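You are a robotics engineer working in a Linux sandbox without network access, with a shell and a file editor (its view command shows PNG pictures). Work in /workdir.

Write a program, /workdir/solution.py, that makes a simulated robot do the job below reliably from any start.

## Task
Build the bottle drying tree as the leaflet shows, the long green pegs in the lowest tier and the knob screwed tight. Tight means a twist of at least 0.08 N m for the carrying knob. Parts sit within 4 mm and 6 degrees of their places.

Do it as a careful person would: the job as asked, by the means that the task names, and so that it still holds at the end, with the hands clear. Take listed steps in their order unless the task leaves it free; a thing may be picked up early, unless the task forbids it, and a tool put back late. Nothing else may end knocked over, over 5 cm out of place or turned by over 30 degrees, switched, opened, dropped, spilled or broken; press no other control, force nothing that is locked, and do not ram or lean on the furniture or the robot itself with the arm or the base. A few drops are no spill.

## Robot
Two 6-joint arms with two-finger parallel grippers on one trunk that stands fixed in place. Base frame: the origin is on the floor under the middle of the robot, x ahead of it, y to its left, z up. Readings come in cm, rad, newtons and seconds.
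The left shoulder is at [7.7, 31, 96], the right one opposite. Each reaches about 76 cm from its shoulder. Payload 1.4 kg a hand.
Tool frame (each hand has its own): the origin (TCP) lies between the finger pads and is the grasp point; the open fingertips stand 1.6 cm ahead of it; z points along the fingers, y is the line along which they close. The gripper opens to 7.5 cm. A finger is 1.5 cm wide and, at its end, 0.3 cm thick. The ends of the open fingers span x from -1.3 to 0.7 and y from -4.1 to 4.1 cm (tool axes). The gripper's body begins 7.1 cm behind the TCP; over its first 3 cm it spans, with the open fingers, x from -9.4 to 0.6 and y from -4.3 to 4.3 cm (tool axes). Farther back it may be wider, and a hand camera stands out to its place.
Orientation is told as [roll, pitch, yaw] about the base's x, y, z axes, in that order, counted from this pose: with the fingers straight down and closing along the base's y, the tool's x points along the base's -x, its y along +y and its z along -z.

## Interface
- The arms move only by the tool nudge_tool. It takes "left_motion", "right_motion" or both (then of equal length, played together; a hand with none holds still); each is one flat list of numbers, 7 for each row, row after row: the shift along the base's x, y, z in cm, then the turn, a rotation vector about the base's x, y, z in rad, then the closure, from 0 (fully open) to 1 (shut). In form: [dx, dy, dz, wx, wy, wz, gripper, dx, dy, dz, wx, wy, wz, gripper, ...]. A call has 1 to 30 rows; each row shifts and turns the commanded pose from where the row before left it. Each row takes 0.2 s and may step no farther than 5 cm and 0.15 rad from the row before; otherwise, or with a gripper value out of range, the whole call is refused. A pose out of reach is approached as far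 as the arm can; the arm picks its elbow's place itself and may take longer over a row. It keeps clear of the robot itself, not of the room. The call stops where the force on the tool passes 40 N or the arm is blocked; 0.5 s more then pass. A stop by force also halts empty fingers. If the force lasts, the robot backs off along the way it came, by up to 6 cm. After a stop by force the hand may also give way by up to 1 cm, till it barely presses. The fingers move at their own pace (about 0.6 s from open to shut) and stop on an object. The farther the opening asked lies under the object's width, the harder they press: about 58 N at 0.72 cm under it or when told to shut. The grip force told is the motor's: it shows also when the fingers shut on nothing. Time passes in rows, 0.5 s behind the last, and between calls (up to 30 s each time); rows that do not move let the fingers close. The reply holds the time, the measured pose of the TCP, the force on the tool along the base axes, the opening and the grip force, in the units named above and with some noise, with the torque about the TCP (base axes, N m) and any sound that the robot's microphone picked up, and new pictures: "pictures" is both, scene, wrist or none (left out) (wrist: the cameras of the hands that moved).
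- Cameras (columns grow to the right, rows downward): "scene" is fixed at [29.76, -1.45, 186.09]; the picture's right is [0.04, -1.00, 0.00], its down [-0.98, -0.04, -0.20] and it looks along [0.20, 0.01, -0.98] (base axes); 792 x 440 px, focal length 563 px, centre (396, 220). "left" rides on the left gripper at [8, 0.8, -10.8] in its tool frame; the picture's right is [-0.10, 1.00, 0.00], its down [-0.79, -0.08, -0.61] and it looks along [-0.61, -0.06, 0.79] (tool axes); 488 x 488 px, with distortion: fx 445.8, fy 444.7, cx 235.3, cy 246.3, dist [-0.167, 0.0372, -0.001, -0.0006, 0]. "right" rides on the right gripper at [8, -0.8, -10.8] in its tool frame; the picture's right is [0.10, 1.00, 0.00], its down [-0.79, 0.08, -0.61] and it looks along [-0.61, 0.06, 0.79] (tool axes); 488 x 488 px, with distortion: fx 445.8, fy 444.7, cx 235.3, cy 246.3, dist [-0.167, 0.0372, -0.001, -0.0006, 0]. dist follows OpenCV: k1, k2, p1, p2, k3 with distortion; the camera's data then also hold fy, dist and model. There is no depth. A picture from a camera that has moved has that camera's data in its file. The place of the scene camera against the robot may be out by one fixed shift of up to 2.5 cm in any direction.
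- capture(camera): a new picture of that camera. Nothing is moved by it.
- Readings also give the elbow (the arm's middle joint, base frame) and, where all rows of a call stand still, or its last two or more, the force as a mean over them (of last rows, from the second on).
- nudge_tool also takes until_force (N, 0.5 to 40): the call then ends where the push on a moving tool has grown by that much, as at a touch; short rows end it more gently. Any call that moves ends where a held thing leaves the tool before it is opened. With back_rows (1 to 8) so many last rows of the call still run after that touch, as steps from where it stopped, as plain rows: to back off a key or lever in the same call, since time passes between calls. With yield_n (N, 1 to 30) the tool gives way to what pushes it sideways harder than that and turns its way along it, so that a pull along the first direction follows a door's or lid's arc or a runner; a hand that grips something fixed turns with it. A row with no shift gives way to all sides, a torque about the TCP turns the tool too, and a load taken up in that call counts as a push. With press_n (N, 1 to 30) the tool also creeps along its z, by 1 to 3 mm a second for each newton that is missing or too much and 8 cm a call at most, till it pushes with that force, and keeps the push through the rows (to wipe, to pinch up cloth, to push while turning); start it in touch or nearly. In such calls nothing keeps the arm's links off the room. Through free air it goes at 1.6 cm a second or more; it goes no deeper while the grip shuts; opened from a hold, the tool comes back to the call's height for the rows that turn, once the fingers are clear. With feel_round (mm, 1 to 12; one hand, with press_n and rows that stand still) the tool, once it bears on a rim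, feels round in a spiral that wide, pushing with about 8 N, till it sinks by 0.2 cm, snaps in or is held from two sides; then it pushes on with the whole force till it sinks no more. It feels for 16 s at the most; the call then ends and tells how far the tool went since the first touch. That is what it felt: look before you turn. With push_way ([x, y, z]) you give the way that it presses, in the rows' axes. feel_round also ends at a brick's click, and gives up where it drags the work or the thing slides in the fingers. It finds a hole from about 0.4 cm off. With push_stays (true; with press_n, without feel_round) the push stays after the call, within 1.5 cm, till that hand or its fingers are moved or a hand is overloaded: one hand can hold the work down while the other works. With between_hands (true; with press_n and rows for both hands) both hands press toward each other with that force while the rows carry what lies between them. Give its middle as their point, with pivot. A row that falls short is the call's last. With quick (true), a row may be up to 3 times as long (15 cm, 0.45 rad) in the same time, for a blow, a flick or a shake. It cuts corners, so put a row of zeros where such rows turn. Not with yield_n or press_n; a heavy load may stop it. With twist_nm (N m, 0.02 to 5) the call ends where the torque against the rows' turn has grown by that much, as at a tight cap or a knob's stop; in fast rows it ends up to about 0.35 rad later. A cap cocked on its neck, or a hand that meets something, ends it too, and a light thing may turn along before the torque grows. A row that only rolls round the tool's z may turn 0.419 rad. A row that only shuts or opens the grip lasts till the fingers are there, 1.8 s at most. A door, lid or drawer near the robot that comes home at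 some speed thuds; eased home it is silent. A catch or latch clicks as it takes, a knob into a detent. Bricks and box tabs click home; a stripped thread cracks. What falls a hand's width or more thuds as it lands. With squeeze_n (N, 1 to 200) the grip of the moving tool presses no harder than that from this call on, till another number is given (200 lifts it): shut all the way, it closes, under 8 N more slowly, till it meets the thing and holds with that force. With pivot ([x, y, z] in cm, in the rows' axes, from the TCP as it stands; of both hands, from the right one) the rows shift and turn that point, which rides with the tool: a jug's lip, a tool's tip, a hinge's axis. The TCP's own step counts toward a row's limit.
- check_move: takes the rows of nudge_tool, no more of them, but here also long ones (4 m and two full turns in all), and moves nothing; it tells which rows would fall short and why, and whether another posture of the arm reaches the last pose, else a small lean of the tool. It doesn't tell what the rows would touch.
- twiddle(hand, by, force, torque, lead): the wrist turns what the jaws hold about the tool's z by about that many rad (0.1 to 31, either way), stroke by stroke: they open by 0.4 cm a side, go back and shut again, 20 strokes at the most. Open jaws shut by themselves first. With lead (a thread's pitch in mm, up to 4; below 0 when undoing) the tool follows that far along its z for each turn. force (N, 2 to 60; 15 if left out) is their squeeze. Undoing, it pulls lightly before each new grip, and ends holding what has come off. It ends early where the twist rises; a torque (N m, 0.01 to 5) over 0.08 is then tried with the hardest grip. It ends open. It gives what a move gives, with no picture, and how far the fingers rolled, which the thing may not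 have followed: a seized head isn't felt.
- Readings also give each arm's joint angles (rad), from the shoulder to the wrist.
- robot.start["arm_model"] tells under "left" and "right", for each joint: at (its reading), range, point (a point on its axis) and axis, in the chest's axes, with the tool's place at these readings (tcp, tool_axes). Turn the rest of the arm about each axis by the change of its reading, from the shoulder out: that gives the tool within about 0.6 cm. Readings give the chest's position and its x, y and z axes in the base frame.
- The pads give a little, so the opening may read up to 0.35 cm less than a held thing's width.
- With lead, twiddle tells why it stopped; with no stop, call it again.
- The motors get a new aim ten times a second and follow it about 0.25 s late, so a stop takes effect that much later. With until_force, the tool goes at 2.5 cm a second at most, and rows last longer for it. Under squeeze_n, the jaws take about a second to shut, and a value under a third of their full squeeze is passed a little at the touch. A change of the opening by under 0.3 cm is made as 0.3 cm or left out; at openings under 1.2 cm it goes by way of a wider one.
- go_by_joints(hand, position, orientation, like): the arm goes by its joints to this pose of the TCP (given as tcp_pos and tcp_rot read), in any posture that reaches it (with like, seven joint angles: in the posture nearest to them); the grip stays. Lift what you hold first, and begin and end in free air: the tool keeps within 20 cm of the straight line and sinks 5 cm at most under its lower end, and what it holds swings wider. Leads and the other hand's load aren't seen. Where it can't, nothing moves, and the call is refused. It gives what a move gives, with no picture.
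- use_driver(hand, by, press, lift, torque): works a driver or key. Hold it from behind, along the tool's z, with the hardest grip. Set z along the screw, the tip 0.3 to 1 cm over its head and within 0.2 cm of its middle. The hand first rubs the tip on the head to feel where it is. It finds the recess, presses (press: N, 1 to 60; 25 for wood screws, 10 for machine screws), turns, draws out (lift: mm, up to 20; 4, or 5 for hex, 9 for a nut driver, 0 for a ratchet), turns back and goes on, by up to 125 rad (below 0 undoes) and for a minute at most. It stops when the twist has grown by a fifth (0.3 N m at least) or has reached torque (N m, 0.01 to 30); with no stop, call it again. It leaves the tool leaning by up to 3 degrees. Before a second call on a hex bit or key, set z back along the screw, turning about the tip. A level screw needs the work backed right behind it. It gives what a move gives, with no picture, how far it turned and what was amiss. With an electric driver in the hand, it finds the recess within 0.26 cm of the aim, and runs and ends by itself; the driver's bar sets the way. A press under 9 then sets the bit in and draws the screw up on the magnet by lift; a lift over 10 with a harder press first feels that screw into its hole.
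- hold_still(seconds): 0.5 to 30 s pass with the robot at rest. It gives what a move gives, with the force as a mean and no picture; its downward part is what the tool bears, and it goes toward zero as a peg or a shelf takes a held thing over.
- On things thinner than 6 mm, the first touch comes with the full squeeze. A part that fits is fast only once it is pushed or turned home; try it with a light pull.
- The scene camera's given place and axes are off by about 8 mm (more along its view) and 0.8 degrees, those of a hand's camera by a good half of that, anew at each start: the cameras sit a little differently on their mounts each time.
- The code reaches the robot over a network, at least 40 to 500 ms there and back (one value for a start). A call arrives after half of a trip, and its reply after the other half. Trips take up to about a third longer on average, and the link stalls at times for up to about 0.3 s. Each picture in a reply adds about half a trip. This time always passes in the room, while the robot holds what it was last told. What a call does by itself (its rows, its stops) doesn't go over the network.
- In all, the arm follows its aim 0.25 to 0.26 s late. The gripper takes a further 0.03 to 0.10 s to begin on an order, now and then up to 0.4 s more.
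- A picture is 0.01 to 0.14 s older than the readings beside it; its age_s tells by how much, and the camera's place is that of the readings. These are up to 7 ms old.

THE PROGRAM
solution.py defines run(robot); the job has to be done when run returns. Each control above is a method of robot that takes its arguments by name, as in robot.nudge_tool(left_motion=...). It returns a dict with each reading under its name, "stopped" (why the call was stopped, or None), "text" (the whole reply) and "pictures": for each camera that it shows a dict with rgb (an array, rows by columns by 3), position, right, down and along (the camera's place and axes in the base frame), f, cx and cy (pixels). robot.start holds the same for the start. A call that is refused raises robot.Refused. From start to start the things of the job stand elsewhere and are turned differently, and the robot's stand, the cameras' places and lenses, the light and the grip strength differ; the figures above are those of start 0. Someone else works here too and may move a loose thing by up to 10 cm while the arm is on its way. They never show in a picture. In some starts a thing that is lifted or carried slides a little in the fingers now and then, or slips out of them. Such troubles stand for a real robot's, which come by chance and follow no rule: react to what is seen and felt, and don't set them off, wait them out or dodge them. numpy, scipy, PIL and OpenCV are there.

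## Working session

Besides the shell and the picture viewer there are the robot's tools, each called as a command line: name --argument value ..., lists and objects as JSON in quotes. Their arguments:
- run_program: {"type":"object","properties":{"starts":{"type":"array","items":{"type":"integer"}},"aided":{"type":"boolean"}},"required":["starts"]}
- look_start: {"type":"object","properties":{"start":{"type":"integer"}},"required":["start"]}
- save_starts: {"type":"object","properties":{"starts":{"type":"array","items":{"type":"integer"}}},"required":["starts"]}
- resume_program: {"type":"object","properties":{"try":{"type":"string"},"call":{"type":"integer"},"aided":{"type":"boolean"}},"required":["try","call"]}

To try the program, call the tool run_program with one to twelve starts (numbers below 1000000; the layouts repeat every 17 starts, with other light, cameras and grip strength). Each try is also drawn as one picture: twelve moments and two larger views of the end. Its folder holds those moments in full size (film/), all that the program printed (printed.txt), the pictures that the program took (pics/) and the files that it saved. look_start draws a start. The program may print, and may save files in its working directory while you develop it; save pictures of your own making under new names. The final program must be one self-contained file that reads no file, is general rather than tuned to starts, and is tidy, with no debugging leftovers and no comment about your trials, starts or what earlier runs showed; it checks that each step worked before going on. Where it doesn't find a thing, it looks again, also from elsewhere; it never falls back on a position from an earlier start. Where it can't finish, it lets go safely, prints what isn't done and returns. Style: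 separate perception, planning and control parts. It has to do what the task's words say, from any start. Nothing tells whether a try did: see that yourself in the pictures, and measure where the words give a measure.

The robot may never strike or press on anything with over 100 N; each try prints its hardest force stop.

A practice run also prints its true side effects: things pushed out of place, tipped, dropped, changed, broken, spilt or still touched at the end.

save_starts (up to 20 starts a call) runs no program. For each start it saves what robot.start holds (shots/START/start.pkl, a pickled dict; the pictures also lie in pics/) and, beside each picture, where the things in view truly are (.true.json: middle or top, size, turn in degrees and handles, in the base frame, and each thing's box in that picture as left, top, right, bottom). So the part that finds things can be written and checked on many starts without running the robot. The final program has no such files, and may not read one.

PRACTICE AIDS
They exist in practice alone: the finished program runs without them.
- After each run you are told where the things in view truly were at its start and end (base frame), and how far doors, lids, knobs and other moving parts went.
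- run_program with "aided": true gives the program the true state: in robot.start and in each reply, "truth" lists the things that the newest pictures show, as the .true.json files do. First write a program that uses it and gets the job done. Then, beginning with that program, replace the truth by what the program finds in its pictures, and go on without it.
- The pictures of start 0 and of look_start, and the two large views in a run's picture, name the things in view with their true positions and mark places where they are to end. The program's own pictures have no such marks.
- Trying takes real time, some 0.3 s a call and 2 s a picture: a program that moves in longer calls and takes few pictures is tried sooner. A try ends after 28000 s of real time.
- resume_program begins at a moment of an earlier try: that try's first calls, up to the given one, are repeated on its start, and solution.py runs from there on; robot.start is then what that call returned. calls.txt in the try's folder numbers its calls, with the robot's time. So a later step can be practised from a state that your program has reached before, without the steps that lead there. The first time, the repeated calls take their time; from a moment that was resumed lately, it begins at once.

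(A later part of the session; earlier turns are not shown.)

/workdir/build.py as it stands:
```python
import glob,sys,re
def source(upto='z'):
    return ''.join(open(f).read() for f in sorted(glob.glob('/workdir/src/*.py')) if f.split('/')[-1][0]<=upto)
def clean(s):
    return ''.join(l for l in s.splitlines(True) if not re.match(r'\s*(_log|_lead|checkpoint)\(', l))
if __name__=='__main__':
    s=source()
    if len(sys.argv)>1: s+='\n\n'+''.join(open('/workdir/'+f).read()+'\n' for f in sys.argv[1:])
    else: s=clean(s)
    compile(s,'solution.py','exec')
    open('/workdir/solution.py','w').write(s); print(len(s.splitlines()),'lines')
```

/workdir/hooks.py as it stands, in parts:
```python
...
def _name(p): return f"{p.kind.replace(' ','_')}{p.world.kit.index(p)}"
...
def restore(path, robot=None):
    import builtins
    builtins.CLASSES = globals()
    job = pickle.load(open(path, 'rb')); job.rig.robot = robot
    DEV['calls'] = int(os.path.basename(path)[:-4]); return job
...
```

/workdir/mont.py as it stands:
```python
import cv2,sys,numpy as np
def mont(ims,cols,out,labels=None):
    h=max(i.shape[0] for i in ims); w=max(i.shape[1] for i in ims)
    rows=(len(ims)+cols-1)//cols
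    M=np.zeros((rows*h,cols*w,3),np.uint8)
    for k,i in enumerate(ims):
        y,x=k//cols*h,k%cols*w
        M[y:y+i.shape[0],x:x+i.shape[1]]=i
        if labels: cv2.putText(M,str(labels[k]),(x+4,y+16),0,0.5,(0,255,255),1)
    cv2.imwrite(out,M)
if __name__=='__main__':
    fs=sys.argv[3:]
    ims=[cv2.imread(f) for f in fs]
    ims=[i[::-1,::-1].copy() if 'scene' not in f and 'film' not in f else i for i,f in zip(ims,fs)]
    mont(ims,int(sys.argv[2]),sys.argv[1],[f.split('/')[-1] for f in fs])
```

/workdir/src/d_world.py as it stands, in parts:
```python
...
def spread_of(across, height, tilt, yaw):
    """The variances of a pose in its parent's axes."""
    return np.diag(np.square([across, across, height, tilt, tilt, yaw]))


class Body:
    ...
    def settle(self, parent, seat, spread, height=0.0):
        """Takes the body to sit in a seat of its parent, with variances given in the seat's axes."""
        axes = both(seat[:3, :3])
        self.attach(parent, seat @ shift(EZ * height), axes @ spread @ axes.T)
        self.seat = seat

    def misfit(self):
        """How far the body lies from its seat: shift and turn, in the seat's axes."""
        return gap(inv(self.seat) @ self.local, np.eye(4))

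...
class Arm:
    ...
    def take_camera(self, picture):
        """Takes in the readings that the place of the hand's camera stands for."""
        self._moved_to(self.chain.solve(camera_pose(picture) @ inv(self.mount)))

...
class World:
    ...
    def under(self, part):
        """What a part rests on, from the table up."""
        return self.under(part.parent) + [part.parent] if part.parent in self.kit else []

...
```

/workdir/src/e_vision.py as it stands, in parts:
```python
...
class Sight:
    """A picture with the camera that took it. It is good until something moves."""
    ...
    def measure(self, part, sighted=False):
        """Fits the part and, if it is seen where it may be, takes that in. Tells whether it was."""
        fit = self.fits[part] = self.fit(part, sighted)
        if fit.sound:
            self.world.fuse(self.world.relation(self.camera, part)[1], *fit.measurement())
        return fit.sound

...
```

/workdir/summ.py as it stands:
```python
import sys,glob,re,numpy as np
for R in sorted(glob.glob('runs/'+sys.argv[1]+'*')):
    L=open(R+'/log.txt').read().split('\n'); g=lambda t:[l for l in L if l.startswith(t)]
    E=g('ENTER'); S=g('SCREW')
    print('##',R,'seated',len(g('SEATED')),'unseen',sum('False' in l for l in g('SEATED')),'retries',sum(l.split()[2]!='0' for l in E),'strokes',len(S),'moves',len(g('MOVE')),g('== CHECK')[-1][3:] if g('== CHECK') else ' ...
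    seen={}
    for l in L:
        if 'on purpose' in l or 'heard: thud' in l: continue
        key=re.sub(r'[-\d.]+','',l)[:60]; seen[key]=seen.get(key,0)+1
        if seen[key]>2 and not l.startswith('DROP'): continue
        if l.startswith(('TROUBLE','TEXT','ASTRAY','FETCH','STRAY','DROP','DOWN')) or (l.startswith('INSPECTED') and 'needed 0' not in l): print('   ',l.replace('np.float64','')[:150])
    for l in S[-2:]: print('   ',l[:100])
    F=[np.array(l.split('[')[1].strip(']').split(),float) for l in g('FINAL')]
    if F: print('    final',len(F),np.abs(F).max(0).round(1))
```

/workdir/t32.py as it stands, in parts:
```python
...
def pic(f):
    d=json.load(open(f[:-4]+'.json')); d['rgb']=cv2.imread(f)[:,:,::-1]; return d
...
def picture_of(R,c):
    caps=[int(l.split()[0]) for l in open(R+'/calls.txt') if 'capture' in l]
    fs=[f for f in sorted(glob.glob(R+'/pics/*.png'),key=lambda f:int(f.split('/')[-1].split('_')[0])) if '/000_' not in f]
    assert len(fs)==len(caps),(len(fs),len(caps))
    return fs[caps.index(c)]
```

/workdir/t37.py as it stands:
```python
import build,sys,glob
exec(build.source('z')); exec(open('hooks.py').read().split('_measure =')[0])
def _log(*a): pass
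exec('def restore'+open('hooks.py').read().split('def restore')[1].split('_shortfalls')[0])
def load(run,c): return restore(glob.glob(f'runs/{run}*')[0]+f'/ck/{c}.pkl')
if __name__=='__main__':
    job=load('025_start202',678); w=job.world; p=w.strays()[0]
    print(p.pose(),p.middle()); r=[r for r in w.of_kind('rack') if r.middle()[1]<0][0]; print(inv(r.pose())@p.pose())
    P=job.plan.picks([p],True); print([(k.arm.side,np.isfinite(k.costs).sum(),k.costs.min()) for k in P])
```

View /workdir/v/a.png

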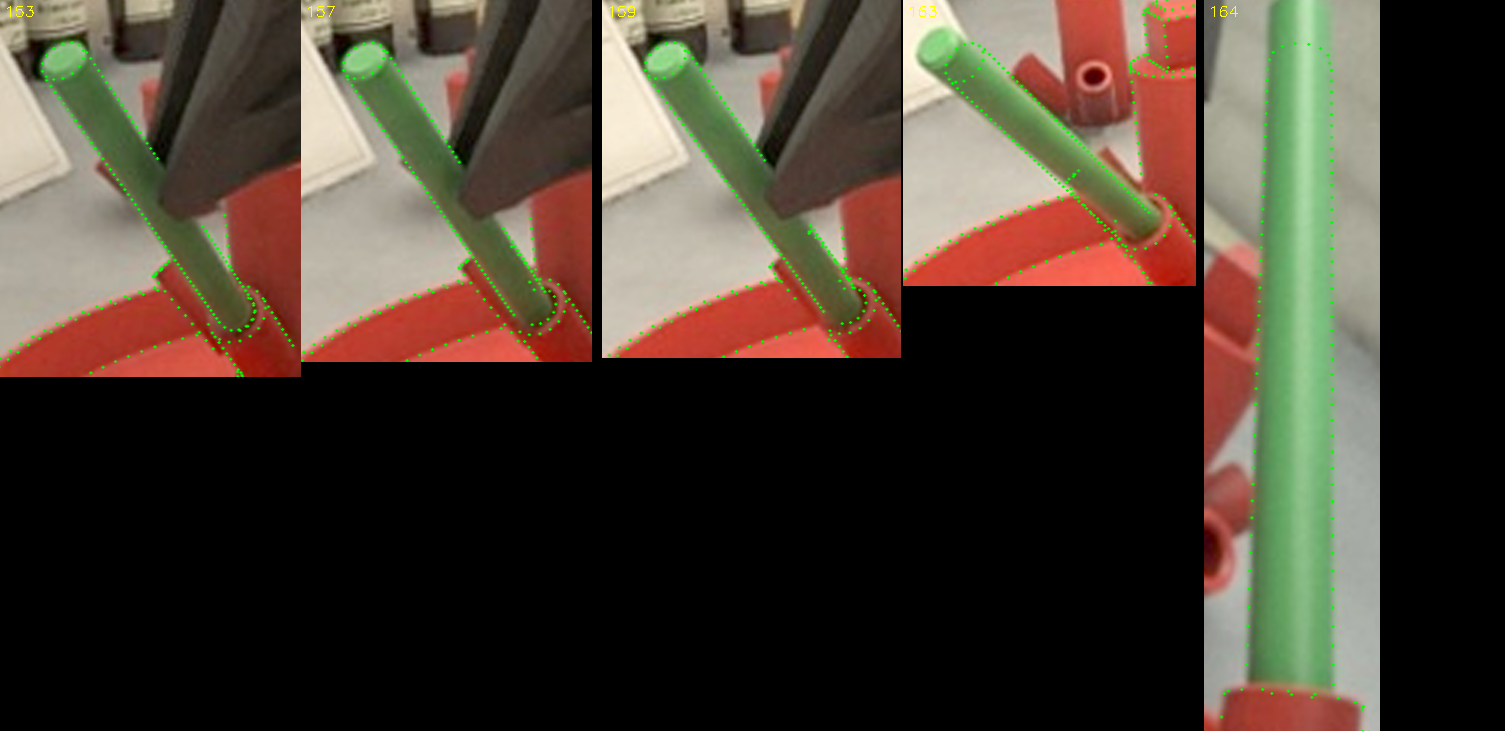

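```bash
cd /workdir && python3 - <<'E'
import glob,re,numpy as np
out=[]
for R in sorted(glob.glob('runs/02[0-8]*')):
    try: L=open(R+'/log.txt').read().split('\n')
    except: continue
    hs=[]
    for l in L:
        if l.startswith('ENTER'): hs=[]
        if l.startswith('BOTTOM'): hs.append(float(l.split('[')[1].split(']')[0].split()[2]))
        if l.startswith('SEATED') and hs:
            out.append((R[5:],l.split()[1],hs,l[7:]))
print(len(out))
for R,n,hs,l in out:
    if 'knob' not in n and (len(hs)>1 or abs(hs[-1])>2.5): print(R,hs,l)
E
```

```text
256
023_start107 [11.58, 10.87] white2 True top tier [-0.07  0.03 -0.54  0.91  1.41 -0.01]
023_start17 [5.46, -1.72] white2 True top tier [-0.17  0.04 -0.62  1.01  1.56 -0.01]
025_start202 [8.83, 0.09] tier16 True dish [ 0.28  0.06  0.32  0.03 -0.15 -0.15]
025_start203 [4.17, -0.3] green2 True tier [ 0.34 -0.04 -0.54  0.39 -1.86 -0.01]
025_start203 [13.71, 14.12] white7 True tier [ 0.04 -0.1   0.43  0.93  1.11 -0.  ]
026_start206 [7.75, -2.23] green4 True tier [-0.08  0.01  0.35  1.69  0.43 -0.01]
026_start210 [-2.82] green10 True tier [ 0.23 -0.05 -0.18 -0.91 -0.98  0.  ]
028_start207 [15.93, 0.03] tier15 True dish [ 0.36 -0.01  0.31 -0.04  0.17 -0.09]
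028_start207 [19.84, -0.82] white13 True tier [ 0.18  0.09 -0.75  0.36 -1.63  0.  ]
028_start208 [8.06, 8.67] white11 True top tier [ 0.1  -0.01  0.64 -0.84  1.52 -0.01]
028_start211 [20.45, 0.88] green6 True tier [ 0.06 -0.06 -0.52  1.38 -0.55  0.  ]
028_start211 [3.0, 0.64] white10 True top tier [-0.01  0.01  0.04  0.54 -1.35 -0.  ]
028_start212 [5.81, -0.34] tier17 True dish [ 0.13 -0.13  0.13 -0.06  0.15  0.03]
028_start212 [20.18, 20.95] green11 True tier [-0.29 -0.54  3.54  2.9   6.06 -0.14]
```

```bash
cd /workdir && cat src/e_vision.py
```

```text
# =============================================================================
# Perception 2: finding and measuring parts in a picture
# =============================================================================

def ramp(value, low, high):
    return np.clip((value - low) / (high - low), 0, 1).astype(np.float32)


def direction_bins(normals):
    return np.round(np.arctan2(normals[:, 1], normals[:, 0]) * 8 / np.pi).astype(int) % 8


class View:
    """One picture, freed of distortion."""

    BORDER = 24

    def __init__(self, picture):
        rgb, self.focal = np.asarray(picture["rgb"], np.uint8), picture["f"]
        self.centre = np.array([picture["cx"], picture["cy"]]) - 0.5
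        self.valid = np.ones(rgb.shape[:2], np.float32)
        if "dist" in picture:
            lens = np.array([[self.focal, 0, self.centre[0]], [0, picture["fy"], self.centre[1]], [0, 0, 1]])
            self.centre = self.centre + self.BORDER
            ideal = np.array([[self.focal, 0, self.centre[0]], [0, self.focal, self.centre[1]], [0, 0, 1]])
            size = (rgb.shape[1] + 2 * self.BORDER, rgb.shape[0] + 2 * self.BORDER)
            maps = cv2.initUndistortRectifyMap(lens, np.array(picture["dist"], float), None, ideal, size, cv2.CV_32F)
            self.valid = cv2.remap(self.valid, *maps, cv2.INTER_NEAREST)
            rgb = cv2.remap(rgb, *maps, cv2.INTER_CUBIC, borderMode=cv2.BORDER_REPLICATE)
        self.valid = cv2.erode(self.valid, np.ones((5, 5)), borderValue=0)
        self.rgb = rgb
        self.smooth = cv2.GaussianBlur(rgb.astype(np.float32), (0, 0), 0.7)
        self.slopes = [cv2.Sobel(self.smooth, cv2.CV_32F, *order) / 8 for order in ((1, 0), (0, 1))]
        self._colours, self._ridges = {}, None

    def project(self, points):
        return self.focal * points[..., :2] / np.maximum(points[..., 2:], 0.5) + self.centre

    def flow(self, points, origin):
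        """How the pictures of points move (n x 2 x 6) with a step of their body about its origin."""
        rays = np.concatenate([np.broadcast_to(np.eye(2), (len(points), 2, 2)),
                               -points[:, :2, None] / points[:, 2:, None]], 2) * self.focal / points[:, 2:, None]
        return np.concatenate([rays, cross((points - origin)[:, None], rays)], 2)

    @staticmethod
    def sample(image, pixels):
        grid = np.asarray(pixels, np.float32).reshape(len(pixels), -1, 2)
        return cv2.remap(image, grid, None, cv2.INTER_LINEAR).reshape(pixels.shape[:-1] + image.shape[2:])

    def shows(self, points):
        return (points[:, 2] > 2.0) & (self.sample(self.valid, self.project(points)) > 0.99)

    def colour(self, name):
        """How much each pixel has the named colour, from 0 to 1."""
        if not self._colours:
            some = self.smooth[::4, ::4].reshape(-1, 3) + 6
            greys = np.r_[some[some.min(1) > 0.62 * some.max(1)], np.ones((1, 3))]
            cast = np.median(greys / greys.mean(1, keepdims=True), 0).astype(np.float32)
            r, g, b = np.moveaxis(self.smooth / cast, 2, 0)
            top = np.maximum(np.maximum(r, g), b) + 6
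            red, pale = (r - np.maximum(g, b)) / top, ramp(np.minimum(np.minimum(r, g), b) / top, 0.6, 0.78)
            around = cv2.medianBlur(cv2.resize(self.rgb.max(2), None, fx=0.125, fy=0.125), 21)
            light = top / np.maximum(cv2.resize(around, top.shape[::-1]) + 6.0, 0.7 * np.percentile(top[::4, ::4], 70))
            self._colours = {"red": ramp(red, 0.27, 0.47),
                             "green": ramp((g - (r + 2 * b) / 3) / top, 0.14, 0.26) * ramp((g - r) / top, 0.05, 0.13),
                             "wood": ramp((g - b) / (g + 6), 0.065, 0.115) * ramp(red, 0.36, 0.26) * ramp(red, -0.14, -0.08),
                             "black": ramp(light, 0.8, 0.62) * ramp(red, 0.3, 0.15) * ramp(g - b, 22, 12),
                             "white": pale * ramp(light, 0.5, 1.3)}
        return self._colours[name]

    def ridges(self, blur):
        """For eight directions, how much of an edge lies across that direction near each pixel."""
        if self._ridges is None:
            dx, dy = self.slopes
            xx, xy, yy = ((u * v).sum(2) for u, v in ((dx, dx), (dx, dy), (dy, dy)))
            doubled = np.arange(8) * np.pi / 4
            self._ridges = [np.maximum((xx - yy) * np.cos(a) + 2 * xy * np.sin(a), 0).astype(np.float32) / (xx + yy + 20)
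                            for a in doubled.tolist()]
        size = 2 * int(blur / 2) + 1
        return np.array([cv2.blur(cv2.dilate(ridge, np.ones((size, size))), (size + 2, size + 2))
                         for ridge in self._ridges])

    def edges(self, pixels, normals, sigma):
        """For each pixel, the distance along its normal to the likeliest edge, and that edge's strength."""
        steps = np.arange(-np.ceil(2.5 * sigma), np.ceil(2.5 * sigma) + 0.1, 0.5)
        slope = 0
        for aside in (-1.2, 0.0, 1.2):
            line = (pixels + aside * normals[:, ::-1] * [1, -1])[:, None] + steps[:, None] * normals[:, None]
            slope = slope + sum(self.sample(self.slopes[k], line) * normals[:, k, None, None] for k in (0, 1)) / 3
        size = np.linalg.norm(slope, axis=2)
        inner = size[:, 1:-1]
        peak = (inner >= size[:, :-2]) & (inner > size[:, 2:]) & (inner > 2.0)
        merit = peak * np.minimum(inner, 14) * np.exp(-0.5 * (steps[1:-1] / sigma) ** 2)
        row, best = np.arange(len(pixels)), merit.argmax(1) + 1
        before, at, after = size[row, best - 1], size[row, best], size[row, best + 1]
        fine = 0.25 * np.clip((before - after) / np.minimum(before - 2 * at + after, -1e-6), -1, 1)
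        return steps[best] + fine, at * (merit.max(1) > 0)


class Outline:
    """The edges of a shape that a view would show at a pose (in the camera's frame)."""

    def __init__(self, view, shape, frame, blockers):
        eye = inv(frame)[:3, 3]
        points, tangents = shape.outline(eye)
        facing = ~shape.solids.hide(points, eye)
        self.view, self.whole = view, max(facing.sum(), 1)
        keep = facing & self._clear(carry(frame, points), blockers)
        self.points, self.tangents = points[keep], tangents[keep]
        self.core = shape.core[self._clear(carry(frame, shape.core), blockers)] if len(shape.core) else shape.core

    def _clear(self, points, blockers):
        return self.view.shows(points) & ~blockers.hide(points, np.zeros(3), -0.03)

    def at(self, frame):
        """Pixels, normals, and the pixels' flow with a step of the shape."""
        points = carry(frame, self.points)
        pixels = self.view.project(points)
        along = unit(self.view.project(points + 0.01 * self.tangents @ frame[:3, :3].T) - pixels)
        return pixels, along[:, ::-1] * [1, -1], self.view.flow(points, frame[:3, 3])

    def agreement(self, frame):
        """The share of the outline that lies on edges of the picture."""
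        if not len(self.points):
            return 0.0
        offsets, strengths = self.view.edges(*self.at(frame)[:2], 1.0)
        return float(np.mean(np.minimum(strengths / 4, 1) * ramp(np.abs(offsets), 1.4, 0.6)))

    def tint(self, frame, colour):
        if not len(self.core):
            return 1.0
        return float(self.view.sample(self.view.colour(colour), self.view.project(carry(frame, self.core))).mean())


class Fit:
    """A shape fitted to a view, beginning from an expected pose and that pose's variances."""

    FEWEST_POINTS = 16

    def __init__(self, view, shape, expected, spread, blockers):
        self.view, self.shape, self.expected, self.blockers = view, shape, expected, blockers
        self.spread = spread + spread_of(0.02, 0.02, 0.001, 0.001)
        self.frame, self.quality, self.tint, self.surprise = expected, 0.0, 0.0, 0.0
        self.outline = Outline(view, shape, expected, blockers)
        self.share = len(self.outline.points) / self.outline.whole
        if len(self.outline.points) < self.FEWEST_POINTS:
            self.share = 0.0
            return
        results = [self._refine(frame) for frame in self._search()]
        _, self.quality, self.tint, self.surprise, self.frame, self.outline = max(results, key=lambda result: result[0])

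    @property
    def sound(self):
        return self.share > 0.15 and self.quality > 0.45 and self.tint > 0.3 and self.surprise < 40

    def _search(self):
        """Poses to start from: the expected one, and the best of ever closer random draws."""
        pixels, normals, flow = self.outline.at(self.expected)
        root = np.linalg.cholesky(self.spread)
        doubt = np.sqrt(np.mean(np.sum(np.einsum("ni,nij->nj", normals, flow @ root) ** 2, 1)))
        if doubt < 1.0:
            return [self.expected]
        thin = slice(None, None, len(pixels) // 220 + 1)
        pixels, normals, flow = pixels[thin], normals[thin], flow[thin] @ root
        bins = direction_bins(normals)
        core = carry(self.expected, self.outline.core)
        core_pixels, core_flow = self.view.project(core), self.view.flow(core, self.expected[:3, 3]) @ root
        limit = np.array(self.view.valid.shape[::-1]) - 1
        random, best, scale = np.random.default_rng(0), np.zeros((1, 6)), 1.4
        while scale * doubt > 0.7:
            draws = np.r_[best, best[random.integers(len(best), size=1500)] + scale * random.normal(size=(1500, 6))]
            u, v = np.moveaxis(np.clip(pixels + np.tensordot(draws, flow, (1, 2)) + 0.5, 0, limit).astype(int), 2, 0)
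            merit = self.view.ridges(scale * doubt / 3)[bins, v, u].mean(1) - 0.004 * (draws ** 2).sum(1)
            if len(core):
                merit += 0.5 * self.view.sample(self.view.colour(self.shape.colour),
                                                core_pixels + np.tensordot(draws, core_flow, (1, 2))).mean(1)
            best, scale = draws[np.argsort(-merit)[:12]], 0.4 * scale
        return [self.expected] + [stepped(self.expected, root @ draw) for draw in best[:7:6]]

    def _normal_equations(self, outline, frame, sigma):
        pixels, normals, flow = outline.at(frame)
        offsets, strengths = self.view.edges(pixels, normals, sigma)
        return np.einsum("ni,nij->nj", normals, flow), offsets, np.minimum(strengths / 8, 1)

    def _refine(self, frame):
        prior, outline = np.linalg.inv(self.spread), self.outline
        for sigma in (3.0, 2.2, 1.6, 1.2, 1.0, 1.0):
            if sigma in (3.0, 1.6):
                outline = Outline(self.view, self.shape, frame, self.blockers)
            if len(outline.points) < self.FEWEST_POINTS:
                return -np.inf, 0.0, 0.0, 0.0, frame, outline
            rows, offsets, strengths = self._normal_equations(outline, frame, sigma)
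            step, home = np.zeros(6), gap(self.expected, frame)
            for _ in range(3):
                weights = strengths / (sigma ** 2 + (offsets - rows @ step) ** 2 / 0.36)
                step = np.linalg.solve(rows.T @ (rows * weights[:, None]) + prior,
                                       rows.T @ (weights * offsets) + prior @ home)
            frame = stepped(frame, step)
        away = gap(frame, self.expected)
        quality, tint, surprise = outline.agreement(frame), outline.tint(frame, self.shape.colour), away @ prior @ away
        return quality + 0.3 * tint - 0.003 * surprise, quality, tint, surprise, frame, outline

    def sureness(self, on_its_colour):
        """How surely it is the thing itself that was fitted: about 1.6 for a clear view of it."""
        tint = self.tint if len(self.outline.core) else 0.0
        return self.quality + 0.3 * tint + 0.5 * (self.quality if on_its_colour else self.contrast()) - 0.01 * self.surprise

    def contrast(self):
        """How little of the shape's colour there is just outside of it."""
        points = carry(self.frame, self.outline.points)
        across = 0.5 * unit(cross(points, self.outline.tangents @ self.frame[:3, :3].T))
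        around = np.r_[points + across, points - across]
        around = around[~self.shape.solids.moved(self.frame).hide(2 * around, np.zeros(3), -0.3) & self.view.shows(around)]
        return 1 - self.view.sample(self.view.colour(self.shape.colour), self.view.project(around)).mean() if len(around) else 0.0

    def measurement(self):
        """What the picture tells of the step from the expected pose: information, and information times value."""
        rows, offsets, strengths = self._normal_equations(self.outline, self.frame, 1.0)
        weights = strengths / (1 + offsets ** 2 / 0.36)
        information = rows.T @ (rows * weights[:, None])
        pull = information @ gap(self.frame, self.expected) + rows.T @ (weights * offsets)
        middle = carry(self.frame, self.outline.points).mean(0)
        pixel, sight = np.linalg.norm(middle) / self.view.focal, unit(middle)
        blurred = 0.35 * pixel / self.shape.girth
        extent = max(self.shape.girth, np.ptp(self.outline.points, axis=0).max())
        floor = np.eye(6) * np.repeat([(0.3 * pixel) ** 2, (0.7 * pixel / extent) ** 2], 3)
        floor[:3, :3] += np.outer(sight, sight) * (blurred * np.linalg.norm(middle)) ** 2
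        arm = lever(self.frame[:3, 3] - middle)
        softened = np.linalg.inv(np.eye(6) + information @ (arm @ floor @ arm.T + 0.01 * self.spread))
        return softened @ information, softened @ pull


class Scan:
    """Tries a shape at all places on the table in a view. The camera and all solids are given in the table's frame."""

    STEP, TILE = 0.8, 12.0
    PLACES = np.mgrid[26:98:STEP, -64:64:STEP, 0:1].reshape(3, -1).T
    DISTANCES = np.hypot(PLACES[:, 0], np.maximum(np.abs(PLACES[:, 1]) - 30, 0))

    def __init__(self, view, camera, shape):
        self.view, self.inward, self.eye, self.shape = view, inv(camera), camera[:3, 3], shape
        self.colour = view.colour(shape.colour)
        distance = np.clip(self.eye[2] / max(-camera[2, 2], 0.1), 25.0, np.linalg.norm(self.eye - [55.0, 0.0, 0.0]) + 25.0)
        self.step_size = self.STEP * view.focal / distance

    def pixels(self, points):
        return self.view.project(carry(self.inward, points))

    def open_places(self, height, reach, blockers, alike):
        """Where a thing's middle at this height would be in sight, near its colour, and not mistakable for a known part."""
        middles = self.PLACES[self.DISTANCES < reach] + height * EZ
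        near = cv2.blur(self.colour, (int(2 * self.step_size) + 1,) * 2)
        middles = middles[self.view.shows(carry(self.inward, middles)) & (self.view.sample(near, self.pixels(middles)) > 0.3)]
        behind = self.eye + (middles - self.eye) * self.eye[2] / (self.eye[2] - height)
        return middles[~blockers.hide(middles, self.eye) & ~alike.hide(behind, self.eye, -0.3)] * [1, 1, 0]

    def candidates(self, stances, places):
        """The poses at which the shape best meets its colour and the picture's edges: a few of each tile, the best first."""
        ridges, found = self.view.ridges(0.7 * self.step_size), []
        limit = np.array(self.colour.shape[::-1]) - 1
        tiles = (places[:, :2] // self.TILE) @ [1000, 1]
        for tile in np.unique(tiles):
            here, best = places[tiles == tile], []
            for stance in stances:
                tint = self.view.sample(self.colour, self.pixels(here[:, None] + carry(stance, self.shape.core))).mean(1)
                if tint.max() < 0.55:
                    continue
                spots, tint = here[tint >= 0.55], tint[tint >= 0.55]
                frame = shift(spots.mean(0)) @ stance
                outline = Outline(self.view, self.shape, self.inward @ frame, Solids())
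                if len(outline.points) < Fit.FEWEST_POINTS:
                    continue
                thin = slice(None, None, len(outline.points) // 120 + 1)
                bins = direction_bins(outline.at(self.inward @ frame)[1][thin])
                pixels = self.pixels(spots[:, None] + carry(stance, outline.points[thin]))
                u, v = np.moveaxis(np.clip(pixels + 0.5, 0, limit).astype(int), 2, 0)
                merit = ridges[bins, v, u].mean(1) + 0.5 * tint
                best.append((merit.max(), shift(spots[merit.argmax()]) @ stance))
            found += sorted(best, key=lambda each: -each[0])[:3]
        return [frame for _, frame in sorted(found, key=lambda each: -each[0])]


class Sight:
    """A picture with the camera that took it. It is good until something moves."""

    def __init__(self, world, camera, picture):
        self.world, self.camera, self.view = world, camera, View(picture)
        self.fits = {}

    def blockers(self, frame, without=()):
        """Everything that may hide a part, in the given frame."""
        solids = self.world.solids(without)
        for arm in self.world.arms.values():
            solids += arm.solids(with_camera=arm.camera is not self.camera)
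        return solids.moved(inv(frame))

    def fit(self, part, sighted=False):
        """`sighted` says that the part's pose has come from this picture, and so is right across the line of sight."""
        expected, _, spread = self.world.relation(self.camera, part)
        if sighted:
            middle = carry(expected, part.shape.core.mean(0))
            rows = skew(unit(middle)) @ lever(middle - expected[:3, 3])[:3] / Scan.STEP
            spread = np.linalg.solve(np.eye(6) + spread @ rows.T @ rows, spread)
        return Fit(self.view, part.shape, expected, spread, self.blockers(self.camera.pose(), [part]))

    def measure(self, part, sighted=False):
        """Fits the part and, if it is seen where it may be, takes that in. Tells whether it was."""
        fit = self.fits[part] = self.fit(part, sighted)
        if fit.sound:
            self.world.fuse(self.world.relation(self.camera, part)[1], *fit.measurement())
        return fit.sound

    def sees(self, part):
        """Like measure, but takes no part in twice."""
        return self.fits[part].sound if part in self.fits else self.measure(part)

    def misses(self, part):
        """Whether the part should have been in plain view, but was not found there."""
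        return not self.sees(part) and self.fits[part].share > 0.45

    def agreements(self, part, kind, places):
        """How well a detail of the given kind would lie on the picture's edges at places on a measured part."""
        frames = self.fits[part].frame @ np.array(places)
        blockers = self.blockers(self.camera.pose(), [part]) + part.shape.solids.moved(self.fits[part].frame @ shift(-0.1 * EZ))
        outlines = [Outline(self.view, SHAPES[kind], frame, blockers) for frame in frames]
        return np.array([outline.agreement(frame) * len(outline.points) / outline.whole
                         for outline, frame in zip(outlines, frames)])

    def search(self, shape, stances, reach):
        """Poses on the table at which the picture seems to show such a shape beside the known parts, the likeliest first."""
        world, table = self.world, self.world.table.pose()
        alike = world.solids([part for part in world.parts if part.shape.colour != shape.colour or part is world.dish])
        scan, height = Scan(self.view, inv(table) @ self.camera.pose(), shape), carry(stances[0], shape.core)[:, 2].mean()
        return scan.candidates(stances, scan.open_places(height, reach, self.blockers(table), alike.moved(inv(table))))[:9]


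def choose_place(sights, body, places, parts):
    """Moves the body to another of its possible places if the given parts fit the pictures clearly better there."""

    def merit(place):
        with body.supposed(place):
            fits = [sight.fit(part) for sight in sights for part in parts]
        return np.average([0.0] + [fit.quality * fit.tint - 0.02 * fit.surprise for fit in fits],
                          weights=[0.1 * len(parts)] + [fit.share for fit in fits])

    present = merit(body.local)
    if present < 0.55:
        merits = [merit(place) for place in places]
        if max(merits) > max(present + 0.05, 0.25):
            body.local = places[np.argmax(merits)]


def measure_tree(sights, angles=np.arange(-7, 8) * QUARTER / 15):
    """Measures the dish and what marks its turn, trying the given turns from where it is taken to stand."""
    world = sights[0].world
    dish, marks = world.dish, [part for part in world.tree() if "tier" in part.kind or part.kind == "green"]
    for sight in sights:
        sight.sees(dish)
    if marks:
        dish.loosen(spread_of(0.0, 0.0, 0.0, 0.05))
        choose_place(sights, dish, [dish.local @ spin(EZ * angle) for angle in angles], marks)
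    for part in marks:
        for sight in sights:
            sight.sees(part)
```

```bash
cd /workdir && cat t32.py | head -12; cat > t46.py <<'E'
from t37 import *
import t32,re
for run,name in (('028_start212','green11'),('023_start107','white2'),('025_start203','white7'),('028_start208','white11'),('028_start208','green4'),('028_start208','tier16'),('028_start208','top_tier15')):
    R=glob.glob(f'runs/{run}*')[0]; L=open(R+'/log.txt').read().split('\n')
    I=[i for i,l in enumerate(L) if l.startswith('SEATED '+name)]
    if not I: continue
    i=I[0]
    cs=sorted({int(re.match(r'\s+c(\d+)',l).group(1)) for l in L[i-7:i] if re.match(r'\s+c\d+ '+name,l)})[-2:]
    ck=int([l for l in L[i:] if l.startswith('== CHECK')][0].split()[2])
    for h0 in (0.0,0.7,1.4):
        job=restore(f'{R}/ck/{ck}.pkl'); w=job.world; part=[p for p in w.kit if _name(p)==name][0]
        part.settle(part.parent,part.seat,spread_of(0.04,0.15+0.5*h0,0.02+0.03*h0,0.0),0.5*h0)
        pics=[t32.pic(t32.picture_of(R,c)) for c in cs]; sides=[t32.picture_of(R,c).split('_')[-1].split('.')[0] for c in cs]
        for s,p in zip(sides,pics): w.arms[s].take_camera(p)
        out=[]
        for s,p in zip(sides,pics):
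            S=Sight(w,w.arms[s].camera,p)
            for each in [*w.under(part),part]: ok=S.measure(each)
            out.append((ok,round(S.fits[part].quality,2),round(S.fits[part].surprise),round(part.misfit()[2]*10,1)))
        print(run,name,h0,str(out).replace('np.float64',''),(part.misfit()*[10,10,10,57,57,57]).round(1))
E
OMP_NUM_THREADS=1 python3 t46.py
```

```text
import build, json, pickle, glob, sys
exec(build.source('z'))
from mont import mont
def pic(f):
    d=json.load(open(f[:-4]+'.json')); d['rgb']=cv2.imread(f)[:,:,::-1]; return d
if __name__=='__main__':
    ims=[]
    for a in sys.argv[2:]:
        f=a if a.endswith('png') else f'shots/{a}/pics/000_scene.png'
        v=View(pic(f)); m=np.dstack([v.colour(c) for c in sys.argv[1].split(',')][::-1])*255
        im=v.rgb[:,:,::-1]
        if 'scene' in f: im,m=im[60:350,180:600],m[60:350,180:600]Traceback (most recent call last):
  File "/workdir/t46.py", line 11, in <module>
    job=restore(f'{R}/ck/{ck}.pkl'); w=job.world; part=[p for p in w.kit if _name(p)==name][0]
                                                                            ^^^^^
NameError: name '_name' is not defined. Did you mean: 'name'?
```

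```bash
cd /workdir && echo "def _name(p): return f\"{p.kind.replace(' ','_')}{p.world.kit.index(p)}\"" > /tmp/n.py && sed -i '/^def _log/r /tmp/n.py' t37.py && OMP_NUM_THREADS=1 python3 t46.py
```

```text
Traceback (most recent call last):
  File "/workdir/t46.py", line 11, in <module>
    job=restore(f'{R}/ck/{ck}.pkl'); w=job.world; part=[p for p in w.kit if _name(p)==name][0]
                                                                            ^^^^^
NameError: name '_name' is not defined. Did you mean: 'name'?
```

```bash
cd /workdir && sed -i "s/^import t32,re/import t32,re\nfrom t37 import _name/" t46.py && OMP_NUM_THREADS=1 python3 t46.py
```

```text
028_start212 green11 0.0 [(np.True_, 0.5, 26, (-0.4)), (np.True_, 0.94, 26, (3.6))] [-0.3 -0.5  3.6  2.8  6.1 -0.1]
028_start212 green11 0.7 [(np.True_, 0.88, 22, (13.0)), (np.True_, 1.0, 3, (17.2))] [-0.1  0.2 17.2  4.1  7.1 -0.1]
028_start212 green11 1.4 [(np.True_, 0.87, 10, (18.3)), (np.True_, 1.0, 0, (17.6))] [-0.2  0.2 17.6  4.2  7.2  0. ]
023_start107 white2 0.0 [(np.True_, 0.86, 1, (-0.9)), (np.True_, 0.91, 1, (-0.5))] [-0.1  0.1 -0.5  0.9  1.4 -0. ]
023_start107 white2 0.7 [(np.True_, 0.87, 1, (-1.0)), (np.True_, 0.91, 1, (-0.5))] [-0.1  0.1 -0.5  1.   1.4 -0. ]
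023_start107 white2 1.4 [(np.True_, 0.87, 1, (-1.0)), (np.True_, 0.91, 1, (-0.5))] [-0.1  0.1 -0.5  1.   1.4 -0. ]
025_start203 white7 0.0 [(np.True_, 0.59, 1, (-0.1)), (np.True_, 0.92, 1, (0.3))] [ 0.1 -0.1  0.3  1.   1.2 -0. ]
025_start203 white7 0.7 [(np.True_, 0.6, 2, (0.4)), (np.True_, 0.92, 0, (0.5))] [-0.  -0.   0.5  1.   1.2 -0. ]
025_start203 white7 1.4 [(np.True_, 0.62, 2, (1.1)), (np.True_, 0.92, 1, (0.6))] [-0.  -0.   0.6  1.   1.3  0. ]
028_start208 white11 0.0 [(np.True_, 0.54, 1, (1.1)), (np.True_, 0.83, 5, (0.6))] [ 0.1 -0.   0.6 -0.9  1.5 -0. ]
028_start208 white11 0.7 [(np.True_, 0.55, 0, (1.5)), (np.True_, 0.83, 3, (0.6))] [ 0.  -0.   0.6 -0.9  1.7 -0. ]
028_start208 white11 1.4 [(np.True_, 0.52, 1, (1.6)), (np.True_, 0.84, 2, (0.5))] [-0.  -0.1  0.5 -0.9  1.8  0. ]
028_start208 tier16 0.0 [(np.True_, 0.81, 2, (0.2)), (np.True_, 0.75, 3, (0.2))] [-0.2 -0.   0.2 -0.4 -0.4  0. ]
028_start208 tier16 0.7 [(np.True_, 0.81, 2, (0.3)), (np.True_, 0.75, 3, (0.3))] [-0.1 -0.   0.3 -0.4 -0.4  0. ]
028_start208 tier16 1.4 [(np.True_, 0.81, 2, (0.3)), (np.True_, 0.76, 2, (0.3))] [-0.1 -0.   0.3 -0.4 -0.3  0. ]
```

```bash
cd /workdir && awk '/^DROP 271/,/^DROP 799/' runs/028_start211/log.txt | grep -E "^(DROP|STRAY|DOWN|TROUBLE|INSPECTED|ADOPT|FETCH|LOSE)" | sed 's/np.float64//g' | cut -c1-150 | head -50; grep -c knob18 runs/028_start211/log.txt; grep "knob" runs/028_start211/log.txt | head -3 | cut -c1-150
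```

```text
DROP 271 green9 row 6 at [ 53.72 -25.49  96.01]
TROUBLE 271 dropped on purpose
LOSE 272 green9 [ 56.62 -26.69  90.35]
ADOPT 274 green9 1.72 [ 64.4  -36.8   75.36] [-0.38  0.92  0.  ] False
INSPECTED 278 green9 needed 0 misses 0 [ 64.7  -36.94  74.5 ] [-0.45  0.89 -0.01]
STRAY 279 [('green9', 'table')] ((7.58), 'green9', 'right', 50, 1.2)
LOSE 307 knob18 [ 62.8  -30.14  73.9 ]
ADOPT 307 knob18 1.5 [ 66.   -28.8   76.07] [ 0.87  0.5  -0.  ] False
INSPECTED 312 knob18 needed 0 misses 0 [ 66.24 -28.97  76.07] [0.89 0.45 0.  ]
STRAY 313 [('knob18', 'table')] ((6.58), 'knob18', 'right', 125, 4.34)
DOWN knob18 [ 54.17 -39.52   2.17] 90.0
STRAY 330 [('knob18', 'table')] ((4.5), 'knob18', 'right', 100, 4.34)
DOWN knob18 [ 54.17 -39.52   2.17] 90.0
STRAY 347 [('knob18', 'table')] ((4.54), 'knob18', 'right', 100, 4.34)
DOWN knob18 [ 54.3  -40.15   2.17] 90.0
STRAY 364 [('knob18', 'table')] ((4.25), 'knob18', 'right', 96, 4.34)
DOWN knob18 [ 54.3  -40.15   2.17] 90.0
STRAY 381 [('knob18', 'table')] ((4.38), 'knob18', 'right', 96, 4.34)
DOWN knob18 [ 54.3  -40.15   2.17] 90.0
STRAY 398 [('knob18', 'table')] ((4.23), 'knob18', 'right', 96, 4.34)
DOWN knob18 [ 54.3  -40.15   2.17] 90.0
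STRAY 415 [('knob18', 'table')] ((4.22), 'knob18', 'right', 96, 4.34)
DOWN knob18 [ 54.3  -40.15   2.17] 90.0
STRAY 432 [('knob18', 'table')] ((4.27), 'knob18', 'right', 96, 4.34)
DOWN knob18 [ 54.3  -40.15   2.17] 90.0
STRAY 449 [('knob18', 'table')] ((4.36), 'knob18', 'right', 96, 4.34)
DOWN knob18 [ 54.69 -43.18   2.17] 90.0
STRAY 466 [('knob18', 'table')] ((4.08), 'knob18', 'right', 80, 4.34)
DOWN knob18 [ 54.69 -43.18   2.17] 90.0
STRAY 483 [('knob18', 'table')] ((4.17), 'knob18', 'right', 80, 4.34)
DOWN knob18 [ 54.69 -43.18   2.17] 90.0
STRAY 500 [('knob18', 'table')] ((4.08), 'knob18', 'right', 92, 4.34)
DOWN knob18 [ 54.69 -43.18   2.17] 90.0
STRAY 517 [('knob18', 'table')] ((4.25), 'knob18', 'right', 84, 4.34)
DOWN knob18 [ 54.69 -43.18   2.17] 90.0
STRAY 534 [('knob18', 'table')] ((4.06), 'knob18', 'right', 80, 4.34)
DOWN knob18 [ 54.69 -43.18   2.17] 90.0
STRAY 551 [('knob18', 'table')] ((4.22), 'knob18', 'right', 84, 4.34)
DOWN knob18 [ 54.69 -43.18   2.17] 90.0
STRAY 568 [('knob18', 'table')] ((4.08), 'knob18', 'right', 92, 4.34)
DOWN knob18 [ 54.69 -43.18   2.17] 90.0
STRAY 585 [('knob18', 'table')] ((4.17), 'knob18', 'right', 84, 4.34)
DOWN knob18 [ 54.69 -43.18   2.17] 90.0
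STRAY 602 [('knob18', 'table')] ((4.15), 'knob18', 'right', 80, 4.34)
DOWN knob18 [ 54.69 -43.18   2.17] 90.0
STRAY 619 [('knob18', 'table')] ((4.2), 'knob18', 'right', 92, 4.34)
DOWN knob18 [ 54.69 -40.68   2.17] 90.0
STRAY 636 [('knob18', 'table')] ((4.04), 'knob18', 'right', 92, 4.34)
DOWN knob18 [ 54.69 -40.68   2.17] 90.0
STRAY 653 [('knob18', 'table')] ((4.07), 'knob18', 'right', 92, 4.34)
281
ADOPT 3 knob18 1.65 [ 62.   -29.6   75.52] [-0.  0.  1.] False
   c3 knob18       ok  sh1.00 q0.85 t1.00 s0.3 mm[ 4.4 -0.6  0. ] deg[-0. -0. -0.]
   c12 knob18       ok  sh0.16 q0.91 t1.00 s0.2 mm[-0.4  0.5  0.3] deg[-0. -0.  0.]
```

```bash
cd /workdir && python3 summ.py 028_start20 | cut -c1-150
```

```text
## runs/028_start207 seated 13 unseen 0 retries 1 strokes 0 moves 1 CHECKPOINT 1011 trouble t=2959.8 cpu=447
    DROP 67 tier15 row 5 at [69.37 35.94 89.54]
    STRAY 77 [('tier15', 'table')] ((1.9), 'tier15', 'left', 86, 1.9)
    DOWN tier15 [46.82 48.95  4.99] 116.00000000000001
    STRAY 94 [('tier15', 'table')] ((1.7), 'tier15', 'left', 79, 1.9)
    DOWN tier15 [53.32 51.47  0.49] 14.999999999999922
    DROP 215 green12 row 1 at [52.83 30.65 90.81]
    STRAY 229 [('green12', 'table')] ((5.89), 'green12', 'left', 120, 1.2)
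    TROUBLE 249 the green has missed its seat
    DOWN green12 [49.8  57.11  0.57] 90.0
    STRAY 268 [('green12', 'table')] ((4.63), 'green12', 'left', 40, 1.2)
    TROUBLE 274 the fingers shut to 0.0 cm on the green
    DROP 344 tier17 row 6 at [61.2  20.64 92.58]
    DROP 430 white6 row 9 at [ 51.52 -16.33  94.59]
    STRAY 445 [('white6', 'table')] ((7.96), 'white6', 'right', 100, 1.2)
    DROP 480 white7 row 4 at [ 49.13 -16.76  88.19]
    INSPECTED 514 white7 needed 2 misses 3 [42.9  11.28 77.44] [ 0.8   0.58 -0.13]
    INSPECTED 543 white7 needed 2 misses 1 [37.78  4.83 73.58] [ 0.05  1.   -0.08]
    DROP 651 white3 row 8 at [ 44.78 -16.88  98.89]
    FETCH None
    TROUBLE 745 no short white peg can be found and brought to the tree
    INSPECTED 755 white3 needed 2 misses 3 [65.16 26.7  75.46] [ 0.33  0.94 -0.11]
    INSPECTED 777 white7 needed 2 misses 3 [ 69.8  -12.5   75.81] [-0.89  0.46  0.06]
    INSPECTED 785 white3 needed 2 misses 2 [74.4  -7.05 78.69] [-0.95  0.31 -0.1 ]
    FETCH None
    TROUBLE 798 no short white peg can be found and brought to the tree
    INSPECTED 822 white7 needed 2 misses 3 [58.34 18.17 75.48] [0.42 0.9  0.11]
    INSPECTED 828 white3 needed 2 misses 3 [63.67 20.93 74.86] [0.41 0.9  0.12]
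    INSPECTED 878 white3 needed 2 misses 2 [37.87 -9.86 74.07] [-0.01  1.    0.02]
    INSPECTED 893 white7 needed 2 misses 3 [33.47 -1.33 80.77] [-0.02  1.    0.02]
    final 13 [0.5 0.5 1.4 1.9 1.9 0.6]
## runs/028_start208 seated 15 unseen 0 retries 0 strokes 0 moves 3 CHECKPOINT 933 trouble t=2726.2 cpu=380
    DROP 112 green5 row 3 at [52.06 26.58 94.85]
    STRAY 122 [('green5', 'table')] None
    STRAY 148 [('green5', 'table')] None
    FETCH None
    TROUBLE 201 no long green peg can be found and brought to the tree
    FETCH None
    TROUBLE 205 no long green peg can be found and brought to the tree
    STRAY 209 [('green5', 'table')] ((9.78), 'green5', 'left', 100, 1.2)
    TROUBLE 215 the fingers shut to 0.0 cm on the green
    STRAY 228 [('green5', 'table')] ((9.41), 'green5', 'left', 90, 1.2)
    DROP 411 top_tier17 row 9 at [ 56.69 -17.42  99.78]
    STRAY 421 [('top_tier17', 'table')] ((2.35), 'top_tier17', 'right', 90, 1.9)
    DOWN top_tier17 [ 49.2  -39.6    4.99] 115.99999999999999
    STRAY 439 [('top_tier17', 'table')] ((1.96), 'top_tier17', 'right', 80, 1.9)
    DOWN top_tier17 [ 49.2  -39.6    4.99] 115.99999999999999
    TROUBLE 498 the fingers shut to 0.0 cm on the top tier
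    DOWN top_tier17 [ 55.72 -37.61   0.26] 8.000000000000071
    DROP 538 top_tier17 row 8 at [ 62.93 -28.07  99.58]
    DROP 711 knob18 row 3 at [ 40.19 -24.69  89.28]
    INSPECTED 720 knob18 needed 2 misses 3 [ 84.15 -60.4   75.64] [-0.39  0.81  0.44]
    INSPECTED 757 knob18 needed 2 misses 3 [ 90.59 -43.74  75.6 ] [-0.29  0.82  0.5 ]
    TROUBLE 766 not found: knob
    ASTRAY 772 right [ 0.02 -0.19  2.31 -0.   -0.03  0.  ]
    INSPECTED 773 knob18 needed 2 misses 3 [ 88.75 -45.68  75.52] [0.16 0.84 0.52]
    ASTRAY 774 right [ 0.21  0.24 -2.59  0.02  0.01  0.01]
    TROUBLE 802 not found: knob
    INSPECTED 809 knob18 needed 2 misses 3 [ 84.14 -60.47  75.63] [-0.38  0.81  0.43]
    INSPECTED 875 knob18 needed 2 misses 0 [ 90.18 -55.72  75.42] [-0.66  0.63  0.4 ]
    final 15 [0.6 0.4 0.9 1.4 2.  1.3]
## runs/028_start209 seated 14 unseen 0 retries 1 strokes 0 moves 3 CHECKPOINT 793 trouble t=2226.6 cpu=184
    DROP 72 tier17 row 1 at [67.41 29.69 83.55]
    STRAY 83 [('tier17', 'table')] ((1.26), 'tier17', 'left', 53, 1.9)
    DOWN tier17 [57.42 36.58  0.26] 8.000000000000163
    DROP 203 green11 row 1 at [56.77 17.69 90.9 ]
    STRAY 211 [('green11', 'table')] ((7.97), 'green11', 'left', 50, 1.2)
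    DROP 260 green13 row 3 at [52.31 16.41 94.03]
    STRAY 272 [('green13', 'table')] ((1.81), 'green13', 'left', 50, 1.2)
    DROP 307 tier16 row 2 at [65.44 11.78 86.69]
    STRAY 318 [('tier16', 'table')] ((6.63), 'tier16', 'left', 79, 3.8)
    DROP 355 white3 row 4 at [ 51.84 -22.78  87.6 ]
    STRAY 365 [('white3', 'table')] ((6.65), 'white3', 'right', 80, 1.2)
    DROP 401 white6 row 1 at [ 53.44 -33.28  87.09]
    INSPECTED 423 white6 needed 1 misses 2 [ 50.69 -34.4   79.49] [-0.22  0.09  0.97]
    STRAY 432 [('white6', 'table')] None
    STRAY 458 [('white6', 'table')] None
    DROP 560 white2 row 2 at [ 47.92 -25.14  87.01]
    STRAY 568 [('white2', 'table'), ('white6', 'table')] ((6.25), 'white2', 'right', 90, 1.2)
    TROUBLE 581 the top tier is not seen where it was
    DROP 628 white12 row 4 at [49.03  8.17 96.58]
    FETCH None
    TROUBLE 699 no short white peg can be found and brought to the tree
    FETCH None
    TROUBLE 703 no short white peg can be found and brought to the tree
    STRAY 707 [('white6', 'table')] ((11.31), 'white6', 'right', 100, 1.2)
    TROUBLE 713 the fingers shut to 0.0 cm on the white
    INSPECTED 723 white6 needed 2 misses 3 [57.33  9.17 75.25] [-0.22  0.96  0.14]
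    INSPECTED 738 white6 needed 2 misses 3 [ 77.01 -10.18  75.02] [ 0.99 -0.07  0.13]
    INSPECTED 754 white6 needed 2 misses 0 [79.76 -3.84 74.84] [0.09 1.   0.  ]
    INSPECTED 764 white6 needed 2 misses 0 [79.67 -3.99 74.57] [0.04 1.   0.01]
    final 14 [0.5 0.2 0.5 1.6 2.  0.9]
```

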